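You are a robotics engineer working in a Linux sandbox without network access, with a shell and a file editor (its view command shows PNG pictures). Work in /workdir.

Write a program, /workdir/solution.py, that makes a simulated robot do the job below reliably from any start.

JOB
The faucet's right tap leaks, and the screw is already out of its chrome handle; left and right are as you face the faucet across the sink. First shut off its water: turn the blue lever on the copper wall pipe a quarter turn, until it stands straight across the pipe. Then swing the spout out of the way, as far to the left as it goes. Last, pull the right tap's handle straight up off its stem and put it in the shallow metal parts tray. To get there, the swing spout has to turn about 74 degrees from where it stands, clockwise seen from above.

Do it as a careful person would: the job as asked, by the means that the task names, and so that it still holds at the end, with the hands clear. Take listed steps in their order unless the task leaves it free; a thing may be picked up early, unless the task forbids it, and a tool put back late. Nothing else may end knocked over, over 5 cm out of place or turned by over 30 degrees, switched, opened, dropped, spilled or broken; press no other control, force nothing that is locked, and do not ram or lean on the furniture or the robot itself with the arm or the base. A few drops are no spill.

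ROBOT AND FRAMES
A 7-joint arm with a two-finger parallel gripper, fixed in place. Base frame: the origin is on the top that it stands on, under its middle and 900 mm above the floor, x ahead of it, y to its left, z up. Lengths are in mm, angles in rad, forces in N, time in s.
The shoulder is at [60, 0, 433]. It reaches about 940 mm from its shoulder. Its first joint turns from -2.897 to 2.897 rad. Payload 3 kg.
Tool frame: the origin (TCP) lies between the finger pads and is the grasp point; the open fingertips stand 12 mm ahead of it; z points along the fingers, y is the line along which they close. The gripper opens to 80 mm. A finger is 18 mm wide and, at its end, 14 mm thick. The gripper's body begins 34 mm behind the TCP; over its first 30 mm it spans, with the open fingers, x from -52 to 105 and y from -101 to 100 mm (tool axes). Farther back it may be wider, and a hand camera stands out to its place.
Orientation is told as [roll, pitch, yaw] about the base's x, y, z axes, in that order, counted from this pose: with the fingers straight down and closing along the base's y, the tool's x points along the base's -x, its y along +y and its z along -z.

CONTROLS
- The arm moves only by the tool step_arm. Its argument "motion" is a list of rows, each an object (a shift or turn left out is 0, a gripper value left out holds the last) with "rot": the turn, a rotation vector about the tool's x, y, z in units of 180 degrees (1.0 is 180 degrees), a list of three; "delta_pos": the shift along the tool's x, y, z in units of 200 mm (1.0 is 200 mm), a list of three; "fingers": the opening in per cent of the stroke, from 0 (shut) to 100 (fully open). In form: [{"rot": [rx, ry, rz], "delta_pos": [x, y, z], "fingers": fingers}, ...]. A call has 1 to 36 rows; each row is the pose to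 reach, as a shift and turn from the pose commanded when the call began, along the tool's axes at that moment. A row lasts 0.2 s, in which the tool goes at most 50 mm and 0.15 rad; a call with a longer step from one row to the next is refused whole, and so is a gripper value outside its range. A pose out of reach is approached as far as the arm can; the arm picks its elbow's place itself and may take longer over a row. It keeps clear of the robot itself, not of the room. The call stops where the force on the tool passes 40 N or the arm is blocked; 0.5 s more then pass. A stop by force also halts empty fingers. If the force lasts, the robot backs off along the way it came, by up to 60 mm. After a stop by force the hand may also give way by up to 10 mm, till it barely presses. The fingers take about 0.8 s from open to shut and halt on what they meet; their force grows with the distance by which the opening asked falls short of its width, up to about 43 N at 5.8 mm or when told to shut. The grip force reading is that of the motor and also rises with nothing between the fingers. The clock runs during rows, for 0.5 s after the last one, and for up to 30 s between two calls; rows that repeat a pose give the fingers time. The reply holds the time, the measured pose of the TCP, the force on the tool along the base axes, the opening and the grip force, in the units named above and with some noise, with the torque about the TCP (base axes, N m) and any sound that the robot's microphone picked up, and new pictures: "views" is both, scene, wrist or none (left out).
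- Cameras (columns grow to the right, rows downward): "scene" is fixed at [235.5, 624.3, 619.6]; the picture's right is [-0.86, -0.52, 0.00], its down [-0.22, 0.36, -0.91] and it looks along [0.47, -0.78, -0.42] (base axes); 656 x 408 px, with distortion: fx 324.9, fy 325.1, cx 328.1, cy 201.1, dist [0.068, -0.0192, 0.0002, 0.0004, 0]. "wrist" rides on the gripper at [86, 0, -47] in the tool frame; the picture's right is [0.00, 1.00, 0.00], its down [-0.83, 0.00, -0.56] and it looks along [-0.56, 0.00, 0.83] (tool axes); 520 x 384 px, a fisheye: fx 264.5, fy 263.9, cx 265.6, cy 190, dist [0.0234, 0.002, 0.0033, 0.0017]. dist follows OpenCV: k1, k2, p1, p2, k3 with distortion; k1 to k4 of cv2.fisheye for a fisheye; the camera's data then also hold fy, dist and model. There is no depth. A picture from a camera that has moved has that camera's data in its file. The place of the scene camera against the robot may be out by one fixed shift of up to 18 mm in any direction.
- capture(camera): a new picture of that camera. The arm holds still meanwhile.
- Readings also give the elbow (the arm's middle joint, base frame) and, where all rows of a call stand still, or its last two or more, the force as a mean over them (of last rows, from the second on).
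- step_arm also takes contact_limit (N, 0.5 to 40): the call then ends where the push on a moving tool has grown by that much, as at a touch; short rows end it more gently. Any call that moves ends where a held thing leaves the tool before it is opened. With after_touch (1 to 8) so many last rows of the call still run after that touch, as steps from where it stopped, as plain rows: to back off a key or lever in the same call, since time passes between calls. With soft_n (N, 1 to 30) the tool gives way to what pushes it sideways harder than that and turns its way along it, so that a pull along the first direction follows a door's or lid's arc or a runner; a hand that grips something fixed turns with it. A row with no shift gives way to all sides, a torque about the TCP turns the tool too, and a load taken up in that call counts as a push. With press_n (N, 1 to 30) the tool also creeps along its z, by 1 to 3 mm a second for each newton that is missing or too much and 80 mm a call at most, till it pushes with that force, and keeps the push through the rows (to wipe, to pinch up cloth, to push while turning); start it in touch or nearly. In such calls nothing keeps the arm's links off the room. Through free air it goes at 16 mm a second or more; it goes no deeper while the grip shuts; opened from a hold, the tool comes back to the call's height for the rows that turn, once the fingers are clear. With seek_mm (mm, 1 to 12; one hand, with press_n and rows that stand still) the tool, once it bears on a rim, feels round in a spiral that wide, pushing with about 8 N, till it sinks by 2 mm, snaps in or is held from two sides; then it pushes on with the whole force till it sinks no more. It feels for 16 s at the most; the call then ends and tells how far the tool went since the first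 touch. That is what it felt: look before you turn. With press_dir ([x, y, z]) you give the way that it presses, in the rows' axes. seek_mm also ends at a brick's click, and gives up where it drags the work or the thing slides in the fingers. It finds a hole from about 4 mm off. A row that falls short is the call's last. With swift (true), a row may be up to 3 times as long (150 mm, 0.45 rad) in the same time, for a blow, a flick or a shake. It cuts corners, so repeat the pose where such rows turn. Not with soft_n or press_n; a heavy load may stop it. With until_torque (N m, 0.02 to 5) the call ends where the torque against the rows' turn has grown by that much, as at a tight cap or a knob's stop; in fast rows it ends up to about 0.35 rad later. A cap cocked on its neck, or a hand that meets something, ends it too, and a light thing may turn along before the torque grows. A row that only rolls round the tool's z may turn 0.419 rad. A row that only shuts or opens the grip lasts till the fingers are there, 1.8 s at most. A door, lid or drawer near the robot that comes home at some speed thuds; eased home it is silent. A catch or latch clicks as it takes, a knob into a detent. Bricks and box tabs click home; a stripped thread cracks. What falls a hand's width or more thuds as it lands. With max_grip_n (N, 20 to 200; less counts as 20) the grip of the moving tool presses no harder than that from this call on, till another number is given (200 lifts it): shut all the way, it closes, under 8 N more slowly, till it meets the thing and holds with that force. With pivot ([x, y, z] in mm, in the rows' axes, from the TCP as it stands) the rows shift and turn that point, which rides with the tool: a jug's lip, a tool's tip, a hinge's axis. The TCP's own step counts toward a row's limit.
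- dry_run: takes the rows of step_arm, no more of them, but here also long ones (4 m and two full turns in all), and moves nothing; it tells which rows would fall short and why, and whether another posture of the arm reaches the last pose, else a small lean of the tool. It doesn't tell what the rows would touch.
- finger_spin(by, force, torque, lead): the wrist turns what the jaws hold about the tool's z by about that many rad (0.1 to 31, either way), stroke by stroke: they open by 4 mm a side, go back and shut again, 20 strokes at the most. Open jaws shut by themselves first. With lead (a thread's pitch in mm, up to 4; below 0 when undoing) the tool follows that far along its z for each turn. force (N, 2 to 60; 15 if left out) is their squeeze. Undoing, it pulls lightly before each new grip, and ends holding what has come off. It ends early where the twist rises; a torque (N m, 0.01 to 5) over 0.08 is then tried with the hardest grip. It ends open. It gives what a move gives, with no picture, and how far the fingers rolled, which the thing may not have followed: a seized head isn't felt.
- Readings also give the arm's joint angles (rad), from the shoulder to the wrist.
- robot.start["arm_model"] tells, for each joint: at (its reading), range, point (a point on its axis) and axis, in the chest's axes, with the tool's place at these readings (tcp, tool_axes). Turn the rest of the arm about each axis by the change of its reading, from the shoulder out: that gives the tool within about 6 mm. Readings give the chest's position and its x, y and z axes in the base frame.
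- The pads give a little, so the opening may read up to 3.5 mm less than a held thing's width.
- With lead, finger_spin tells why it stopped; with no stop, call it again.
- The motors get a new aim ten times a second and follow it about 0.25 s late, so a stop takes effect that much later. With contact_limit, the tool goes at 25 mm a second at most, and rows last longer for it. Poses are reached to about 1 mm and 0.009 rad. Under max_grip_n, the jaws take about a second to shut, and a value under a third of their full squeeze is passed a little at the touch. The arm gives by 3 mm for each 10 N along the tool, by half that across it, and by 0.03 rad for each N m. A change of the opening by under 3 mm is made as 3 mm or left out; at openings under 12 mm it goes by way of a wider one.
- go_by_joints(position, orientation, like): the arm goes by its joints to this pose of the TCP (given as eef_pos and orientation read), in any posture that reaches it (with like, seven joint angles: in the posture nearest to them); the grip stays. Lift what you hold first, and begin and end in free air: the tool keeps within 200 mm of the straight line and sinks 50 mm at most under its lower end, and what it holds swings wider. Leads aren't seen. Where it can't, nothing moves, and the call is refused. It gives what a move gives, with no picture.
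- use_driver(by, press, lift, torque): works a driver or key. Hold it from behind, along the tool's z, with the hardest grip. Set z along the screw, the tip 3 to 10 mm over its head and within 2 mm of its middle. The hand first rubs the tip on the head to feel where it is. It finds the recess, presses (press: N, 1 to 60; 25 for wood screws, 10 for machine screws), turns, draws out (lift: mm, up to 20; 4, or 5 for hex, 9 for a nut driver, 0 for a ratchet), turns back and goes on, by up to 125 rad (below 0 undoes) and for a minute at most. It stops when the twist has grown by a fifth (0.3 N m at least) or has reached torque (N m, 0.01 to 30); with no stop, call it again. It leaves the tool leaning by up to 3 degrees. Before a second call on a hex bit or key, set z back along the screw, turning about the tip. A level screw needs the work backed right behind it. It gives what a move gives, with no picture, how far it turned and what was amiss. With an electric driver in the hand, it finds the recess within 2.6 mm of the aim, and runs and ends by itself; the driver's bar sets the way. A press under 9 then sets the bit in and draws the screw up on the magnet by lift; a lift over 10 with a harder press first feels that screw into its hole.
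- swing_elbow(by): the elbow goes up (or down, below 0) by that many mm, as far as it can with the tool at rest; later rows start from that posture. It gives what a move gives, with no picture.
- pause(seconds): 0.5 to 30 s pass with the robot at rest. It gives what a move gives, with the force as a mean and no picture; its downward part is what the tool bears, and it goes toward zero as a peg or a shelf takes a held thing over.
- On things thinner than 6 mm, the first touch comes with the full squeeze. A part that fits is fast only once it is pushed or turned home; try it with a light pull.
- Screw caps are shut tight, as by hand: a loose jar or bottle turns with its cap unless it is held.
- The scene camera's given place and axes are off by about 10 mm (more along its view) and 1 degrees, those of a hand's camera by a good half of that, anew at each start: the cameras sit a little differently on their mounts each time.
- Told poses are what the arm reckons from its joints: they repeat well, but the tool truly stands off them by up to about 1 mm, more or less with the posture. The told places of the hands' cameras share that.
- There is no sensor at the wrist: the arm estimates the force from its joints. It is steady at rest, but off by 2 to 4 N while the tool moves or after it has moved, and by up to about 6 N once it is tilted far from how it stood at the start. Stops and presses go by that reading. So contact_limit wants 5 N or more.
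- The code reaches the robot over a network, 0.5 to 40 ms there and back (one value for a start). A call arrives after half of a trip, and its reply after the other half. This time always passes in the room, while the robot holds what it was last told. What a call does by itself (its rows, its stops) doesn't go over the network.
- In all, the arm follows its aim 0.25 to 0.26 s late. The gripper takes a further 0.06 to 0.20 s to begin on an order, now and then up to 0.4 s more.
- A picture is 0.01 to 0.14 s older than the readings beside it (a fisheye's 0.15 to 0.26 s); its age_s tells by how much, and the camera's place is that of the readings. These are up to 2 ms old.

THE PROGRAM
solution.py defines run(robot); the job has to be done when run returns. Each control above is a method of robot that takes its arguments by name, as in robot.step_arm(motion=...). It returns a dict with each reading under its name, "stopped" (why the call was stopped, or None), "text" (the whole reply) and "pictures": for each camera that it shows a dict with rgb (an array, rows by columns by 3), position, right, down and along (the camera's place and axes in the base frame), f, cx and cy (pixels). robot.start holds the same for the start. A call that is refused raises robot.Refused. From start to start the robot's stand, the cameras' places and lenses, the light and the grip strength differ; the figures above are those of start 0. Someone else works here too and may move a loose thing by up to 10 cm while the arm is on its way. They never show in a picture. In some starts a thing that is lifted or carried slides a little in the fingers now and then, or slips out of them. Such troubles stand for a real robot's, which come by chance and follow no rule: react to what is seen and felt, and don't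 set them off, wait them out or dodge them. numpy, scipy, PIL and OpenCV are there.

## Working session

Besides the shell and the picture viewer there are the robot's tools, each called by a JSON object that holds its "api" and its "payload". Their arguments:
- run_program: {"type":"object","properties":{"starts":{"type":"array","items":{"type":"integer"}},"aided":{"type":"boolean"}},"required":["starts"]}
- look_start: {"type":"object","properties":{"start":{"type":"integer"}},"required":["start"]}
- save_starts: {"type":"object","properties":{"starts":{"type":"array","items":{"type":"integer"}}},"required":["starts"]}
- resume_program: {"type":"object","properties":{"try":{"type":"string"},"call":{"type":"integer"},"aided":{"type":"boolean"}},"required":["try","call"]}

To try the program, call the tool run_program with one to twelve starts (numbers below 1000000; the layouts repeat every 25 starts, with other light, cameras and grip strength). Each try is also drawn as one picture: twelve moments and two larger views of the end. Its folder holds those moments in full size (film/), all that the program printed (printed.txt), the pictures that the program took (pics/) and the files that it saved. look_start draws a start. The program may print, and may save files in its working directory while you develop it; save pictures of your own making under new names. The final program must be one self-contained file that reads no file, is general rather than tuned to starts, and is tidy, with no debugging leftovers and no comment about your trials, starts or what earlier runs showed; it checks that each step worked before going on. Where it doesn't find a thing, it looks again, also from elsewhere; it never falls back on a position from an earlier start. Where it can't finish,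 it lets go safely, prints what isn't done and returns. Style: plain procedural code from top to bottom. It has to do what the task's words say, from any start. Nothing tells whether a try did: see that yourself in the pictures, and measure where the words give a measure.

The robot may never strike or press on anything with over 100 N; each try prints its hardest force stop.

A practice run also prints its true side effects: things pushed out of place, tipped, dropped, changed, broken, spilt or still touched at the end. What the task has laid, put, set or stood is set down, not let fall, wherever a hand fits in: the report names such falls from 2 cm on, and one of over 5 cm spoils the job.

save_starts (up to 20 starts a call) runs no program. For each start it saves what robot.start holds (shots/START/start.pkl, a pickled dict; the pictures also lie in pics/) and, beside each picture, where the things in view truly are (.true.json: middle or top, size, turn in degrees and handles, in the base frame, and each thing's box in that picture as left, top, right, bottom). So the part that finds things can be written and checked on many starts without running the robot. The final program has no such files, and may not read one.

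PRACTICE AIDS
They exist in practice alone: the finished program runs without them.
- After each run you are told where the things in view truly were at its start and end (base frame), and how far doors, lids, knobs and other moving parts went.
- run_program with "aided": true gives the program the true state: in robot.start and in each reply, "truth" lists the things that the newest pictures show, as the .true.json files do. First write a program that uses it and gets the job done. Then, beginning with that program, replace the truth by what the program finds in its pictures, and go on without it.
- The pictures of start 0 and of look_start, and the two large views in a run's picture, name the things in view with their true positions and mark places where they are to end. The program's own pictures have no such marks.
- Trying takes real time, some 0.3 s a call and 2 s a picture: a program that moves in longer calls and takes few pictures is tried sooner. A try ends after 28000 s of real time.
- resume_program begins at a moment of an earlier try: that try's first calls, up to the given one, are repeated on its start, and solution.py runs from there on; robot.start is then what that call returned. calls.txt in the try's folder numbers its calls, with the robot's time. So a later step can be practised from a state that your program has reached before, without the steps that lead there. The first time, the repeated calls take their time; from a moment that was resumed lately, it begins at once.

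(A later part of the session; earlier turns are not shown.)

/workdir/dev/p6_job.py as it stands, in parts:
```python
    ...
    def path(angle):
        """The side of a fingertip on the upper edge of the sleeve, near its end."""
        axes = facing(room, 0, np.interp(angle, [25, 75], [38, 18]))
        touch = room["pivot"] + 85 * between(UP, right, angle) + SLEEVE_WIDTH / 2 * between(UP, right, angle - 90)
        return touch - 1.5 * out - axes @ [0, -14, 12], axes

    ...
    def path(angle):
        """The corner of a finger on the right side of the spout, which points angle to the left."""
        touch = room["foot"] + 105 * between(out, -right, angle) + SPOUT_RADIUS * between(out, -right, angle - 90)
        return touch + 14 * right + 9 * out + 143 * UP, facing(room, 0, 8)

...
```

View /workdir/runs/031_start120/film.png

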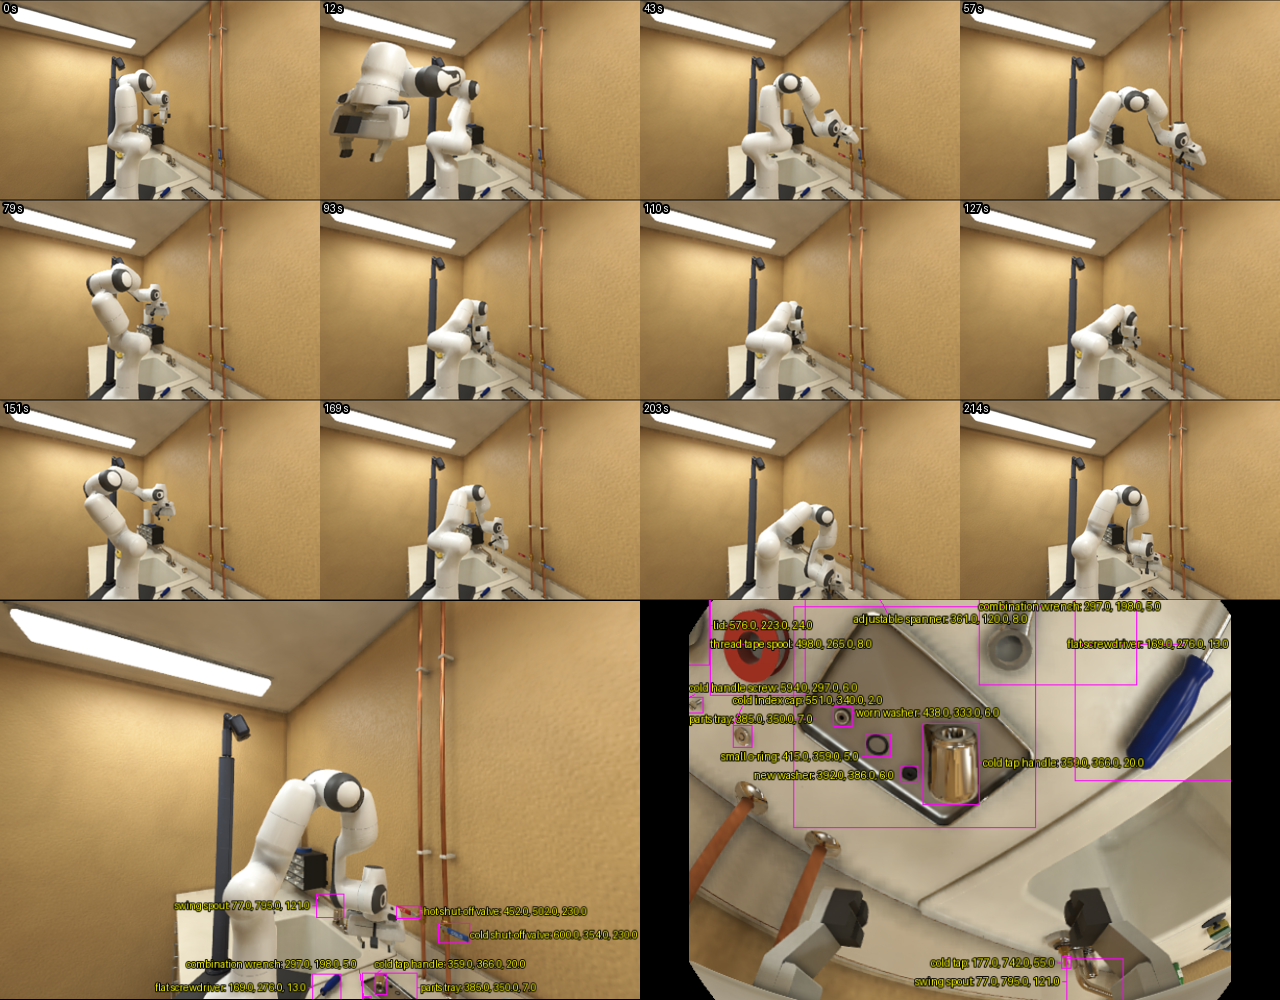

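```bash
cd /workdir && ls runs/031_start120/pics runs/031_start120/film; sed -n 560,868p solution.py
```

```text
runs/031_start120/film:
00_0s.png
01_12s.png
02_43s.png
03_57s.png
04_79s.png
05_93s.png
06_110s.png
07_127s.png
08_151s.png
09_169s.png
10_203s.png
11_214s.png

runs/031_start120/pics:
000_scene.json
000_scene.png
000_wrist.json
000_wrist.png
002_wrist.json
002_wrist.png
004_wrist.json
004_wrist.png
007_wrist.json
007_wrist.png
009_wrist.json
009_wrist.png
011_wrist.json
011_wrist.png
013_wrist.json
013_wrist.png
016_wrist.json
016_wrist.png
022_wrist.json
022_wrist.png
024_wrist.json
024_wrist.png
051_wrist.json
051_wrist.png
054_wrist.json
054_wrist.png
059_wrist.json
059_wrist.png
062_wrist.json
062_wrist.png
089_wrist.json
089_wrist.png
091_wrist.json
091_wrist.png
094_wrist.json
094_wrist.png
096_wrist.json
096_wrist.png
098_wrist.json
098_wrist.png
101_wrist.json
101_wrist.png
103_wrist.json
103_wrist.png
105_wrist.json
105_wrist.png
110_wrist.json
110_wrist.png
124_wrist.json
124_wrist.png
127_wrist.json
127_wrist.png
129_wrist.json
129_wrist.png
131_wrist.json
131_wrist.png
134_wrist.json
134_wrist.png
136_wrist.json
136_wrist.png
138_wrist.json
138_wrist.png
141_wrist.json
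141_wrist.png
143_wrist.json
143_wrist.png
147_wrist.json
147_wrist.png
154_wrist.json
154_wrist.png
164_wrist.json
164_wrist.png
166_wrist.json
166_wrist.png
169_wrist.json
169_wrist.png
    return 25 < arm["now"]["width"] < 60 and arm["now"]["gripper_force"] > 8


def look(arm, room, pose):
    """Go to the pose and give the hand camera's view from there."""
    travel(arm, room, pose)
    picture = arm["robot"].capture(camera="wrist")["pictures"]["wrist"]
    return mask_hand(make_view(picture, arm["fix"]), arm["aim"], holding(arm))


def lower_until_touch(arm):
    """Go down until the hand sinks no farther under a light push."""
    for _ in range(4):
        height = arm["now"]["eef_pos"][2]
        shift(arm, (14 - height) * UP, 2, contact_limit=6)
        if arm["now"]["eef_pos"][2] > height - 3 or not holding(arm):
            return


def let_go(arm, room):
    """Open the fingers a little, lift the hand clear and open them fully."""
    grip(arm, arm["now"]["width"] + 20)
    place, axes = pose_of(arm["now"])
    travel(arm, room, (place + 100 * UP, axes))
    grip(arm, 80)


# ---------------------------------------------------------------- the survey

def survey(arm):
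    """Look all round from above, if need be twice, and give the wall's axes and where the things are."""
    own = bearing(arm["aim"][0] - SHOULDER)
    headings, views = np.arange(-90, 91, 30) * (-1 if own > 0 else 1), []
    for radius, offset, strictness in ((400, 0, 1.0), (450, 15, 0.8)):
        pictures, poses = [], []
        for heading in headings + offset:
            swing_to(arm, heading, radius)
            pictures.append(arm["robot"].capture(camera="wrist")["pictures"]["wrist"])
            poses.append(arm["aim"])
        arm["fix"] = camera_fix(pictures, poses[-1])
        views += [mask_hand(make_view(picture, arm["fix"]), pose) for picture, pose in zip(pictures, poses)]
        headings = headings[::-1]
        lever, score = find_lever(views)
        if score < strictness * LEVER_FOUND:
            continue
        wall = find_wall(views, lever)
        (faucet, faucet_score), (tray, tray_score) = find_faucet(views, wall, lever), find_tray(views)
        if faucet_score > strictness * FAUCET_FOUND and tray_score > strictness * TRAY_FOUND:
            return {"wall": wall, "heading": bearing(-wall[1]), "pivot": lever - SLEEVE_FROM_PIVOT * UP,
                    "foot": faucet[:3], "spout": faucet[3], "tray": tray}
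    raise RuntimeError("the lever, the faucet and the tray were not all found")


# ---------------------------------------------------------------- the valve and the spout

def push_to_stop(arm, room, path, begin, end, clear, firm):
    """Push a thing round with the shut fingers, until the force rises at its stop; tells whether it did.

    path gives the pose for an angle, the stop lies soon after end, and clear leads from the path into free air.
    """
    travel(arm, room, (path(begin)[0] + clear, path(begin)[1]))
    grip(arm, 0)
    angle, felt = begin, False
    if move(arm, [path(begin)], 6, contact_limit=8):
        end, pushes = max(end, begin + 5), []
        for angles in [np.linspace(begin, end, 18)] + [[a] for a in np.arange(end + 0.8, end + 22, 0.8)]:
            arrived = move(arm, [path(a) for a in angles], 12)
            pushes.append(np.dot(arm["now"]["force"], unit(path(angles[-1])[0] - path(angles[-1] + 1)[0])))
            felt = bool(arm["now"]["stopped"]) or pushes[-1] > max(pushes[0] + 9, firm)
            if felt or not arrived:
                break
        angle = min(np.arange(begin, end + 22), key=lambda a: np.linalg.norm(path(a)[0] - arm["now"]["eef_pos"]))
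        move(arm, [path(angle - 8), path(angle - 16)], 15)
    shift(arm, clear)
    grip(arm, 80)
    return felt


def measure_lever(arm, room):
    """Look at the lever from both sides: its pivot, and its angle from upright toward the right."""
    right, out, _ = room["wall"]
    for back in (0, 60):
        above = room["pivot"] + 20 * right + (55 + back) * out + (145 + back) * UP
        views = [look(arm, room, (above + 65 * side * right, facing(room, 28 * side, 38))) for side in (-1, 1)]
        fit = fit_lever(views, room["wall"], room["pivot"])
        if fit is not None:
            return fit[:3], fit[3]
    raise RuntimeError("the blue lever was not seen from near")


def shut_valve(arm, room):
    """Push the blue lever down to its stop, and see that it stands across the pipe."""
    right, out, _ = room["wall"]

    def path(angle):
        """The side of a fingertip on the upper edge of the sleeve, near its end."""
        axes = facing(room, 0, np.interp(angle, [25, 75], [38, 18]))
        touch = room["pivot"] + 85 * between(UP, right, angle) + SLEEVE_WIDTH / 2 * between(UP, right, angle - 90)
        return touch - 1.5 * out - axes @ [0, -14, 12], axes

    go_over(arm, room, room["pivot"])
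    room["pivot"], angle = measure_lever(arm, room)
    for firm, enough in ((0, 88.5), (26, 88), (32, 86)):
        felt = push_to_stop(arm, room, path, angle - 9, 86, 70 * out + 50 * UP, firm)
        room["pivot"], angle = measure_lever(arm, room)
        if felt and angle > enough:
            return
    raise RuntimeError(f"the lever stands at {angle:.0f} of 90 degrees")


def measure_faucet(arm, room):
    """Look at the faucet from the front and the right: its foot, and the spout's angle toward the right."""
    right, out, _ = room["wall"]
    guesses = np.r_[room["foot"], 0] + lattice(range(-16, 17, 4), range(-16, 17, 4), [0], range(-72, 73, 4))
    for back in (0, 60):
        above = room["foot"] + (70 + back) * out + (250 + back / 2) * UP
        poses = [(above - 40 * right, facing(room, 0, 0)), (above + 110 * right, facing(room, 50, 0))]
        views = [look(arm, room, pose) for pose in poses]
        fit, score = best_fit(views, faucet_outline(room["wall"]), guesses, (2, 2, 0, 2), least=2)
        if score > FAUCET_FOUND:
            return fit[:3], fit[3]
    raise RuntimeError("the faucet was not seen from near")


def swing_spout(arm, room):
    """Push the spout to its left stop, and see that it has turned that far."""
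    right, out, _ = room["wall"]

    def path(angle):
        """The corner of a finger on the right side of the spout, which points angle to the left."""
        touch = room["foot"] + 105 * between(out, -right, angle) + SPOUT_RADIUS * between(out, -right, angle - 90)
        return touch + 14 * right + 9 * out + 143 * UP, facing(room, 0, 8)

    go_over(arm, room, room["foot"])
    room["foot"], room["spout"] = measure_faucet(arm, room)
    first = room["spout"]
    for firm in (0, 22, 30):
        felt = push_to_stop(arm, room, path, -room["spout"] - 14, SPOUT_SWING - first - 3, 85 * UP, firm)
        room["foot"], room["spout"] = measure_faucet(arm, room)
        if felt and first - room["spout"] > SPOUT_SWING - 3:
            return
    raise RuntimeError(f"the spout turned by {first - room['spout']:.0f} degrees")


# ---------------------------------------------------------------- the handle

def measure_tray(arm, room, views):
    """Follow the tray, which may have been shifted; it is looked at from higher up if the views don't show it."""
    guesses = room["tray"] + lattice(range(-120, 121, 5), range(-120, 121, 5), [0], range(-30, 31, 5))
    for height in (None, 130, 220):
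        if height:
            views = [look(arm, room, (room["tray"][:3] + height * UP, facing(room, 45, 5)))]
        fit, score = best_fit(views, tray_outline, guesses, (2.5, 2.5, 0, 2))
        if score > TRAY_FOUND:
            return fit
    raise RuntimeError("the tray was not seen from near")


def in_tray(tray, handle):
    along, across = abs(level(tray[3] + np.array([0, 90])) @ (handle[:3] - tray[:3]))
    return along < TRAY_LENGTH / 2 - 18 and across < TRAY_WIDTH / 2 - 18


def measure_handle(arm, room, place, rests):
    """Look at a place from three sides: the handle's fit there, its agreement and the views."""
    above = place * [1, 1, 0] + (rests[0][0] + 125) * UP
    views = [look(arm, room, (above + turn / 3 * room["wall"][1], facing(room, turn, 5))) for turn in (80, 0, 45)]
    guesses = handle_guesses(place[:2] + lattice(range(-18, 19, 3), range(-18, 19, 3)), rests)
    tilt_step = 0 if rests is SEATED else 4
    return *best_fit(views, handle_outline, guesses, (1.5, 1.5, 0, tilt_step, tilt_step), least=2), views


def plan_grasp(arm, room, handle):
    """The best pose for a grip that has room and is within reach: across the handle, at its middle."""
    axis, boxes = handle_axis(handle[None])[0], wall_boxes(room) + faucet_boxes(room)
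    options = []
    for turn, lean, offset, margin in lattice(range(-90, 121, 5), (10, 20, 30), (0, 5, 10, 15), (7, 4, 1)):
        axes = facing(room, turn, lean)
        skew = np.degrees(np.arcsin(min(abs(axes[:, 1] @ axis), 1)))
        cost = abs(turn - 45) / 30 + abs(lean - 20) / 10 + offset / 2 - 0.7 * margin
        cost += min(skew ** 2 / 150, 36 - skew / 5)  # end to end is a last resort: the handle is hollow
        place = np.r_[handle[:2], max(handle[2], 21)] + offset * room["wall"][1]
        options.append((cost, place, axes, margin))
    for _, place, axes, margin in sorted(options, key=lambda option: option[0]):
        points = place + np.vstack([HAND - [0, 0, back] for back in (0, 25, 55)]) @ axes.T
        if clears(room, boxes, points, margin) and within_reach(arm, (place, axes)):
            return place, axes
    raise RuntimeError("the hand has no room to take the handle where it lies")


def take_handle(arm, room, handle, views):
    """Grip the handle, after a last look at it from close by; tells whether it is between the fingers."""
    place, axes = plan_grasp(arm, room, handle)
    back = -55 * axes[:, 2]
    travel(arm, room, (place + back + 60 * UP, axes))
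    views = views + [look(arm, room, (place + back, axes))]
    place = place + (refine(views, handle_outline, handle, (1, 1, 0, 0, 0))[0] - handle)[:3]
    grip(arm, 64)
    move(arm, [(place + back, axes), (place, axes)], 6, contact_limit=8)
    if np.linalg.norm(arm["aim"][0] - place) < 12:
        grip(arm, 0)
    if holding(arm):
        return True
    grip(arm, 64)
    shift(arm, back)
    return False


def carry_way(room, start, goal):
    """Poses that go straight up from the start, then low along the back of the sink, and on to the goal."""
    right, out, _ = room["wall"]
    along, side = (start[0] - room["foot"]) @ right, np.sign((goal[0] - room["foot"]) @ right)
    low = (HANDLE_LENGTH / 2 + 24) * UP
    corners = [(start[0] * [1, 1, 0] + low, start[1]), goal]
    if side * along < BASIN_HALF_WIDTH - 50:
        corners[1:1] = [(room["foot"] + far * right - 28 * out + low, facing(room, 30, 20))
                        for far in (along + 50 * side, BASIN_HALF_WIDTH * side)]
    way = [with_room(room, pose, 8, loaded=True) for pose in in_steps(corners, 25)]
    heights = ndimage.maximum_filter1d([place[2] for place, _ in way], 3)
    way = [(np.r_[place[:2], height], axes) for (place, axes), height in zip(way, heights)]
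    top = max(heights[0] - start[0][2], 16)
    return [(start[0] + rise * UP, start[1]) for rise in (3, 6, 10, 15, (15 + top) / 2, top, top)] + way[1:]


def put_in_tray(arm, room, spot):
    """Carry the held handle to this spot in the tray and set it down; tells whether it was held all the way."""
    def over_spot():
        place = room["tray"][:3] + spot @ level(room["tray"][3] + np.array([0, 90]))
        return place + (HANDLE_LENGTH / 2 + TRAY_RIM + 24) * UP, facing(room, 45, 20)

    arrived = move(arm, carry_way(room, pose_of(arm["now"]), over_spot()))
    if arrived:
        room["tray"] = measure_tray(arm, room, [look(arm, room, over_spot())])
        travel(arm, room, over_spot())
    grip(arm, 0)
    held = holding(arm)
    if held:
        lower_until_touch(arm)
    let_go(arm, room)
    return arrived and held


def search_spots(room):
    """The places where a lost handle can lie within the hand's reach: the back of the sink and the counter."""
    length = (room["tray"][:3] - room["foot"]) @ room["wall"][0]
    strip = np.arange(min(length, 0) - 200, max(length, 0) + 200, 4)
    spots = lattice(strip, np.arange(SPLASH_FRONT + 15, 300, 4), [HANDLE_LENGTH / 2])
    along, out = spots[:, 0], spots[:, 1]
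    in_basin = (abs(along) < BASIN_HALF_WIDTH - 10) & (out > BASIN_BACK + 10)
    on_faucet = (abs(along) < TAP_OFFSET + PLATE_RADIUS) & (abs(out) < PLATE_RADIUS)
    return room["foot"] + spots[~in_basin & ~on_faucet] @ room["wall"]


def recover_handle(arm, room, tap, watch, earlier):
    """Find a handle that is not where it should be: back on its stem, or else loose on the sink or the counter."""
    go_over(arm, room, tap)
    handle, score, views = measure_handle(arm, room, tap, ON_STEM)
    if score > HANDLE_FOUND and not stem_is_bare(views, tap):
        return handle, score, views
    later, spots = [look(arm, room, pose) for pose in watch], search_spots(room)
    for _ in range(3):
        place = find_handle(later, earlier, spots)[:3]
        handle, score, views = measure_handle(arm, room, place, LOOSE)
        if score > HANDLE_FOUND and clears(room, faucet_boxes(room), handle[None, :3], 8):
            return handle, score, views
        spots = spots[np.linalg.norm(spots - place, axis=1) > 35]
    raise RuntimeError("the handle is not to be seen within reach")


def move_handle(arm, room):
    """Take the right handle from wherever it is and set it down, until it is seen in the tray."""
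    tap = room["foot"] + TAP_OFFSET * room["wall"][0]
    watch = [(place + 240 * UP, facing(room, 0, 0)) for place in line(room["tray"][:3], tap + 60 * room["wall"][1], 3)]
    earlier = [look(arm, room, pose) for pose in watch]
    room["tray"] = measure_tray(arm, room, earlier)
    spot = free_spot(earlier, room["tray"])
    handle, score, views = measure_handle(arm, room, tap, SEATED)
    if score > HANDLE_FOUND:
        tap = handle[:3] * [1, 1, 0]
    for _ in range(6):
        if score <= HANDLE_FOUND:
            handle, score, views = recover_handle(arm, room, tap, watch, earlier)
        if np.linalg.norm(handle[:3] - room["tray"][:3]) < TRAY_LENGTH:
            room["tray"] = measure_tray(arm, room, views)
            if in_tray(room["tray"], handle):
                return
        score = 0
        if take_handle(arm, room, handle, views) and put_in_tray(arm, room, spot):
            handle, score, views = measure_handle(arm, room, arm["aim"][0], LOOSE)
    raise RuntimeError("the handle would not stay in the fingers")


# ---------------------------------------------------------------- the job

def run(robot):
    arm, room = {"robot": robot}, None
    note(arm, robot.start)
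    to_do = ["shut the valve", "swing the spout to the left", "put the handle in the tray"]
    try:
        room = survey(arm)
        for step in (shut_valve, swing_spout, move_handle):
            step(arm, room)
            print("Done:", to_do.pop(0))
    except (RuntimeError, robot.Refused) as trouble:
        print(f"Not done: {', '.join(to_do)} ({trouble})")
        if holding(arm):
            with contextlib.suppress(RuntimeError, robot.Refused):
                lower_until_touch(arm)
                let_go(arm, room)
```

```bash
cd /workdir && cat > /tmp/sheet.py <<'E'
import sys, cv2, numpy as np, glob, os
run, first, out = sys.argv[1], int(sys.argv[2]), sys.argv[3]
fs = [f for f in sorted(glob.glob(run+'/pics/*_wrist.png')) if int(os.path.basename(f)[:3]) >= first]
ims=[]
for f in fs:
    im=cv2.imread(f); cv2.putText(im, os.path.basename(f)[:3], (8,28), 0, 0.9, (0,255,255), 2); ims.append(cv2.resize(im,(416,307)))
while len(ims)%4: ims.append(np.zeros_like(ims[0]))
cv2.imwrite(out, np.vstack([np.hstack(ims[i:i+4]) for i in range(0,len(ims),4)]))
E
python3 /tmp/sheet.py runs/031_start120 101 /tmp/s120.png; tail -n +86 runs/031_start125/calls.txt | tr '\n' ';'; ls runs/031_start125/pics | grep png | tr '\n' ' '; echo; for s in 119 121 122 123 124 126 127 128 129 130; do echo $s $(tail -1 runs/031_start$s/calls.txt) captures $(grep -c capture runs/031_start$s/calls.txt) dry $(grep -c dry_run runs/031_start$s/calls.txt); done
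```

```text
86 127.7 s capture;87 128.1 s dry_run;88 129.2 s step_arm;89 130.3 s step_arm;90 130.3 s capture;91 131.5 s step_arm;92 134.4 s step_arm;93 136.4 s step_arm;94 138.9 s step_arm;95 139.6 s step_arm;96 140.7 s step_arm;97 142.0 s step_arm;98 143.3 s step_arm;99 147.1 s step_arm;100 148.4 s go_by_joints;101 152.3 s step_arm;102 152.3 s capture;103 155.1 s step_arm;104 155.1 s capture;105 157.0 s step_arm;106 157.0 s capture;107 157.6 s dry_run;108 158.7 s step_arm;109 159.8 s step_arm;110 159.8 s capture;111 161.0 s step_arm;112 163.9 s step_arm;113 165.1 s step_arm;114 171.3 s step_arm;115 172.0 s step_arm;116 172.0 s capture;117 173.0 s step_arm;118 173.7 s step_arm;119 177.9 s step_arm;120 179.1 s step_arm;121 180.0 s step_arm;122 181.3 s step_arm;123 182.4 s step_arm;124 184.1 s step_arm;125 184.1 s capture;126 186.9 s step_arm;127 186.9 s capture;128 188.9 s step_arm;129 188.9 s capture;000_scene.png 000_wrist.png 002_wrist.png 004_wrist.png 007_wrist.png 009_wrist.png 011_wrist.png 013_wrist.png 016_wrist.png 022_wrist.png 025_wrist.png 055_wrist.png 057_wrist.png 063_wrist.png 065_wrist.png 088_wrist.png 090_wrist.png 093_wrist.png 095_wrist.png 097_wrist.png 100_wrist.png 102_wrist.png 104_wrist.png 109_wrist.png 123_wrist.png 126_wrist.png 128_wrist.png 132_wrist.png 139_wrist.png 150_wrist.png 152_wrist.png 154_wrist.png 
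119 116 165.8 s capture captures 26 dry 1
121 114 163.3 s capture captures 26 dry 1
122 112 162.0 s capture captures 26 dry 1
123 108 159.7 s capture captures 26 dry 1
124 108 160.0 s capture captures 26 dry 1
126 106 158.8 s capture captures 26 dry 1
127 107 159.8 s capture captures 26 dry 1
128 112 162.8 s capture captures 26 dry 1
129 110 163.8 s capture captures 26 dry 1
130 111 160.6 s capture captures 26 dry 1
```

View /tmp/s120.png

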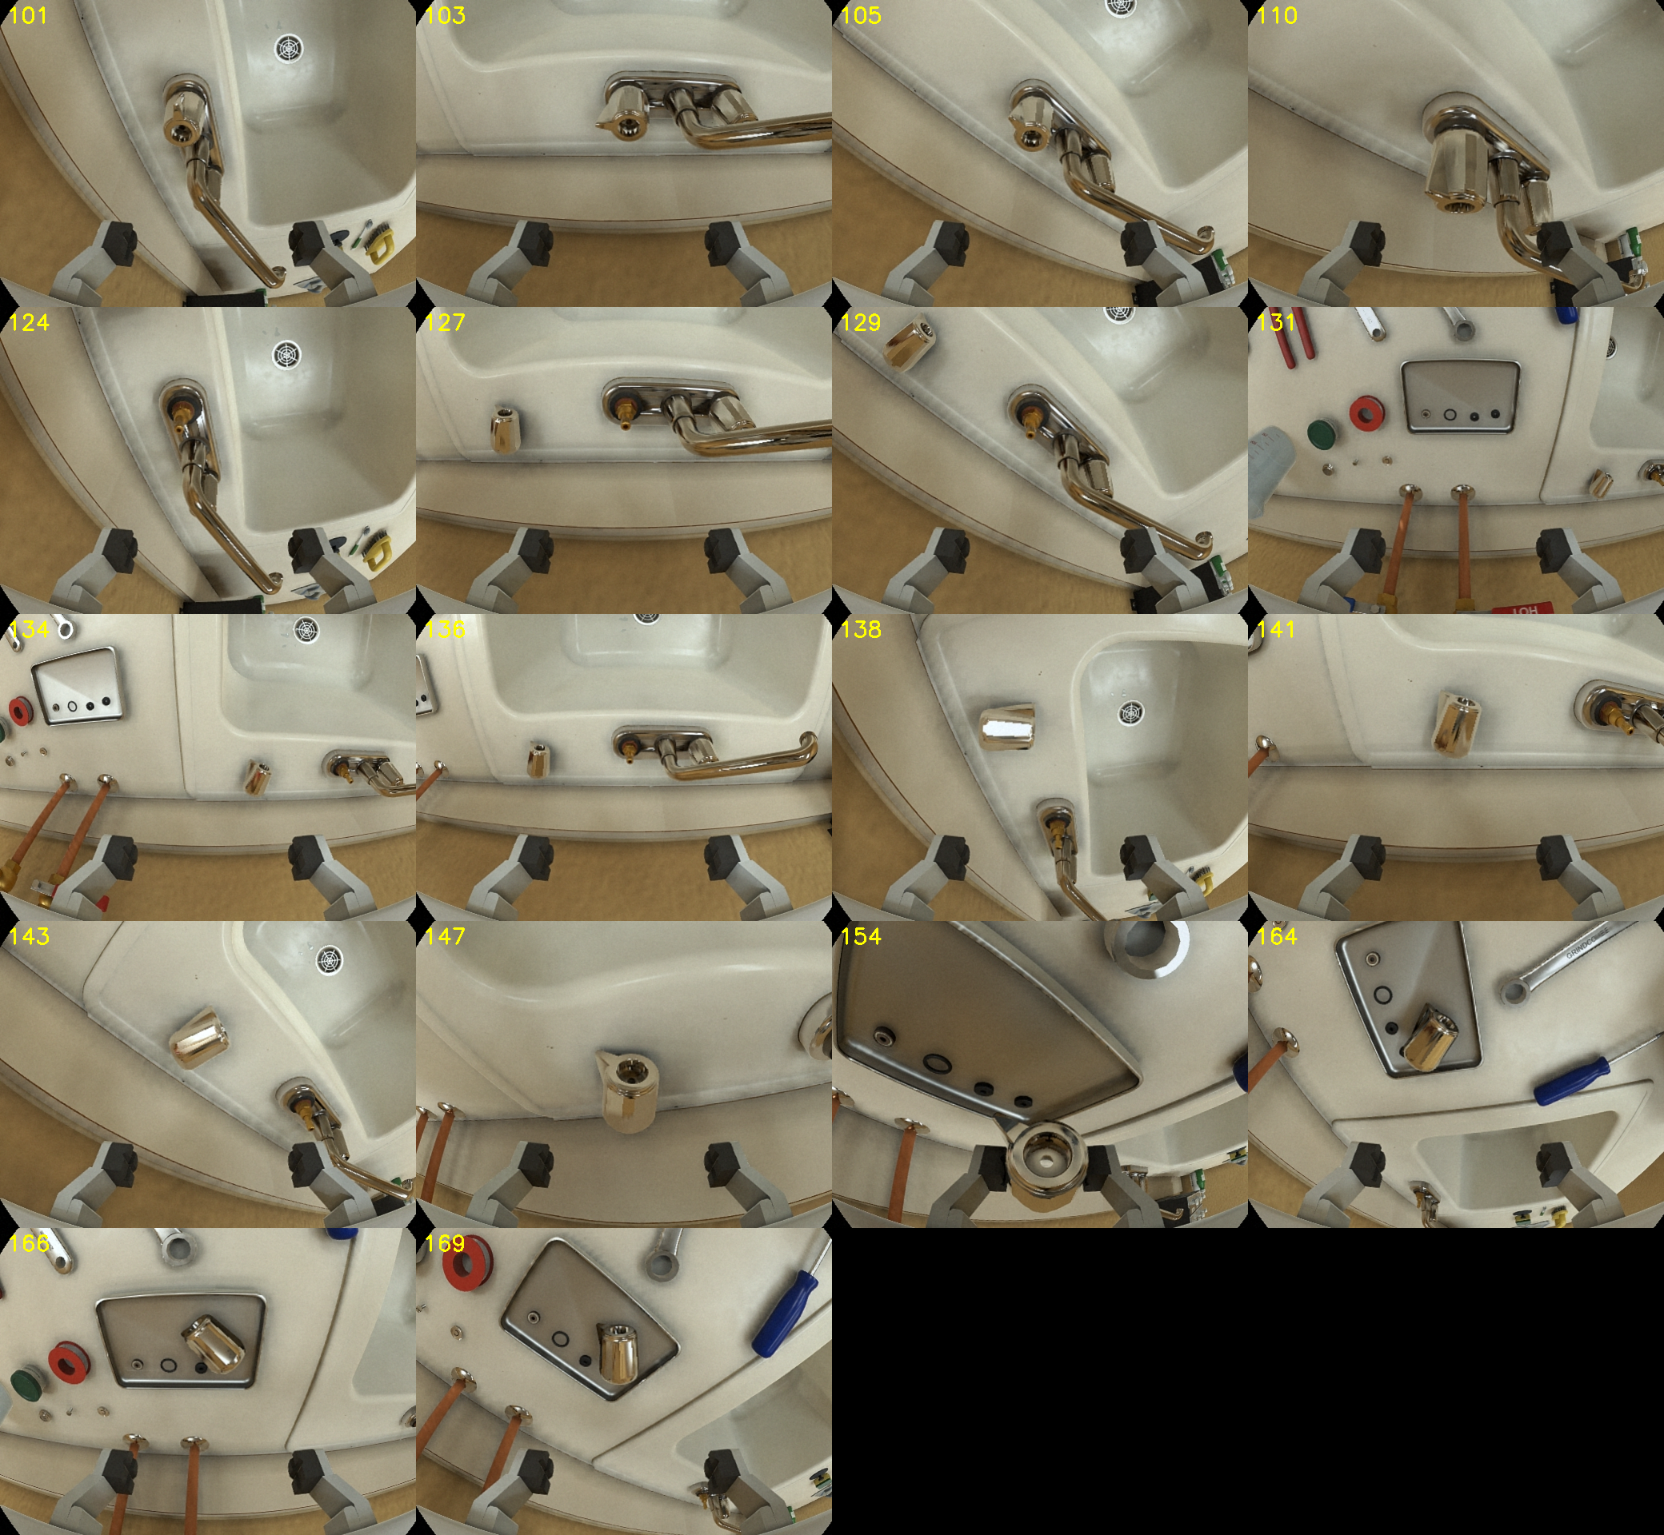

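```bash
cd /workdir && python3 /tmp/sheet.py runs/031_start125 100 /tmp/s125.png
```

```text
(no output)
```

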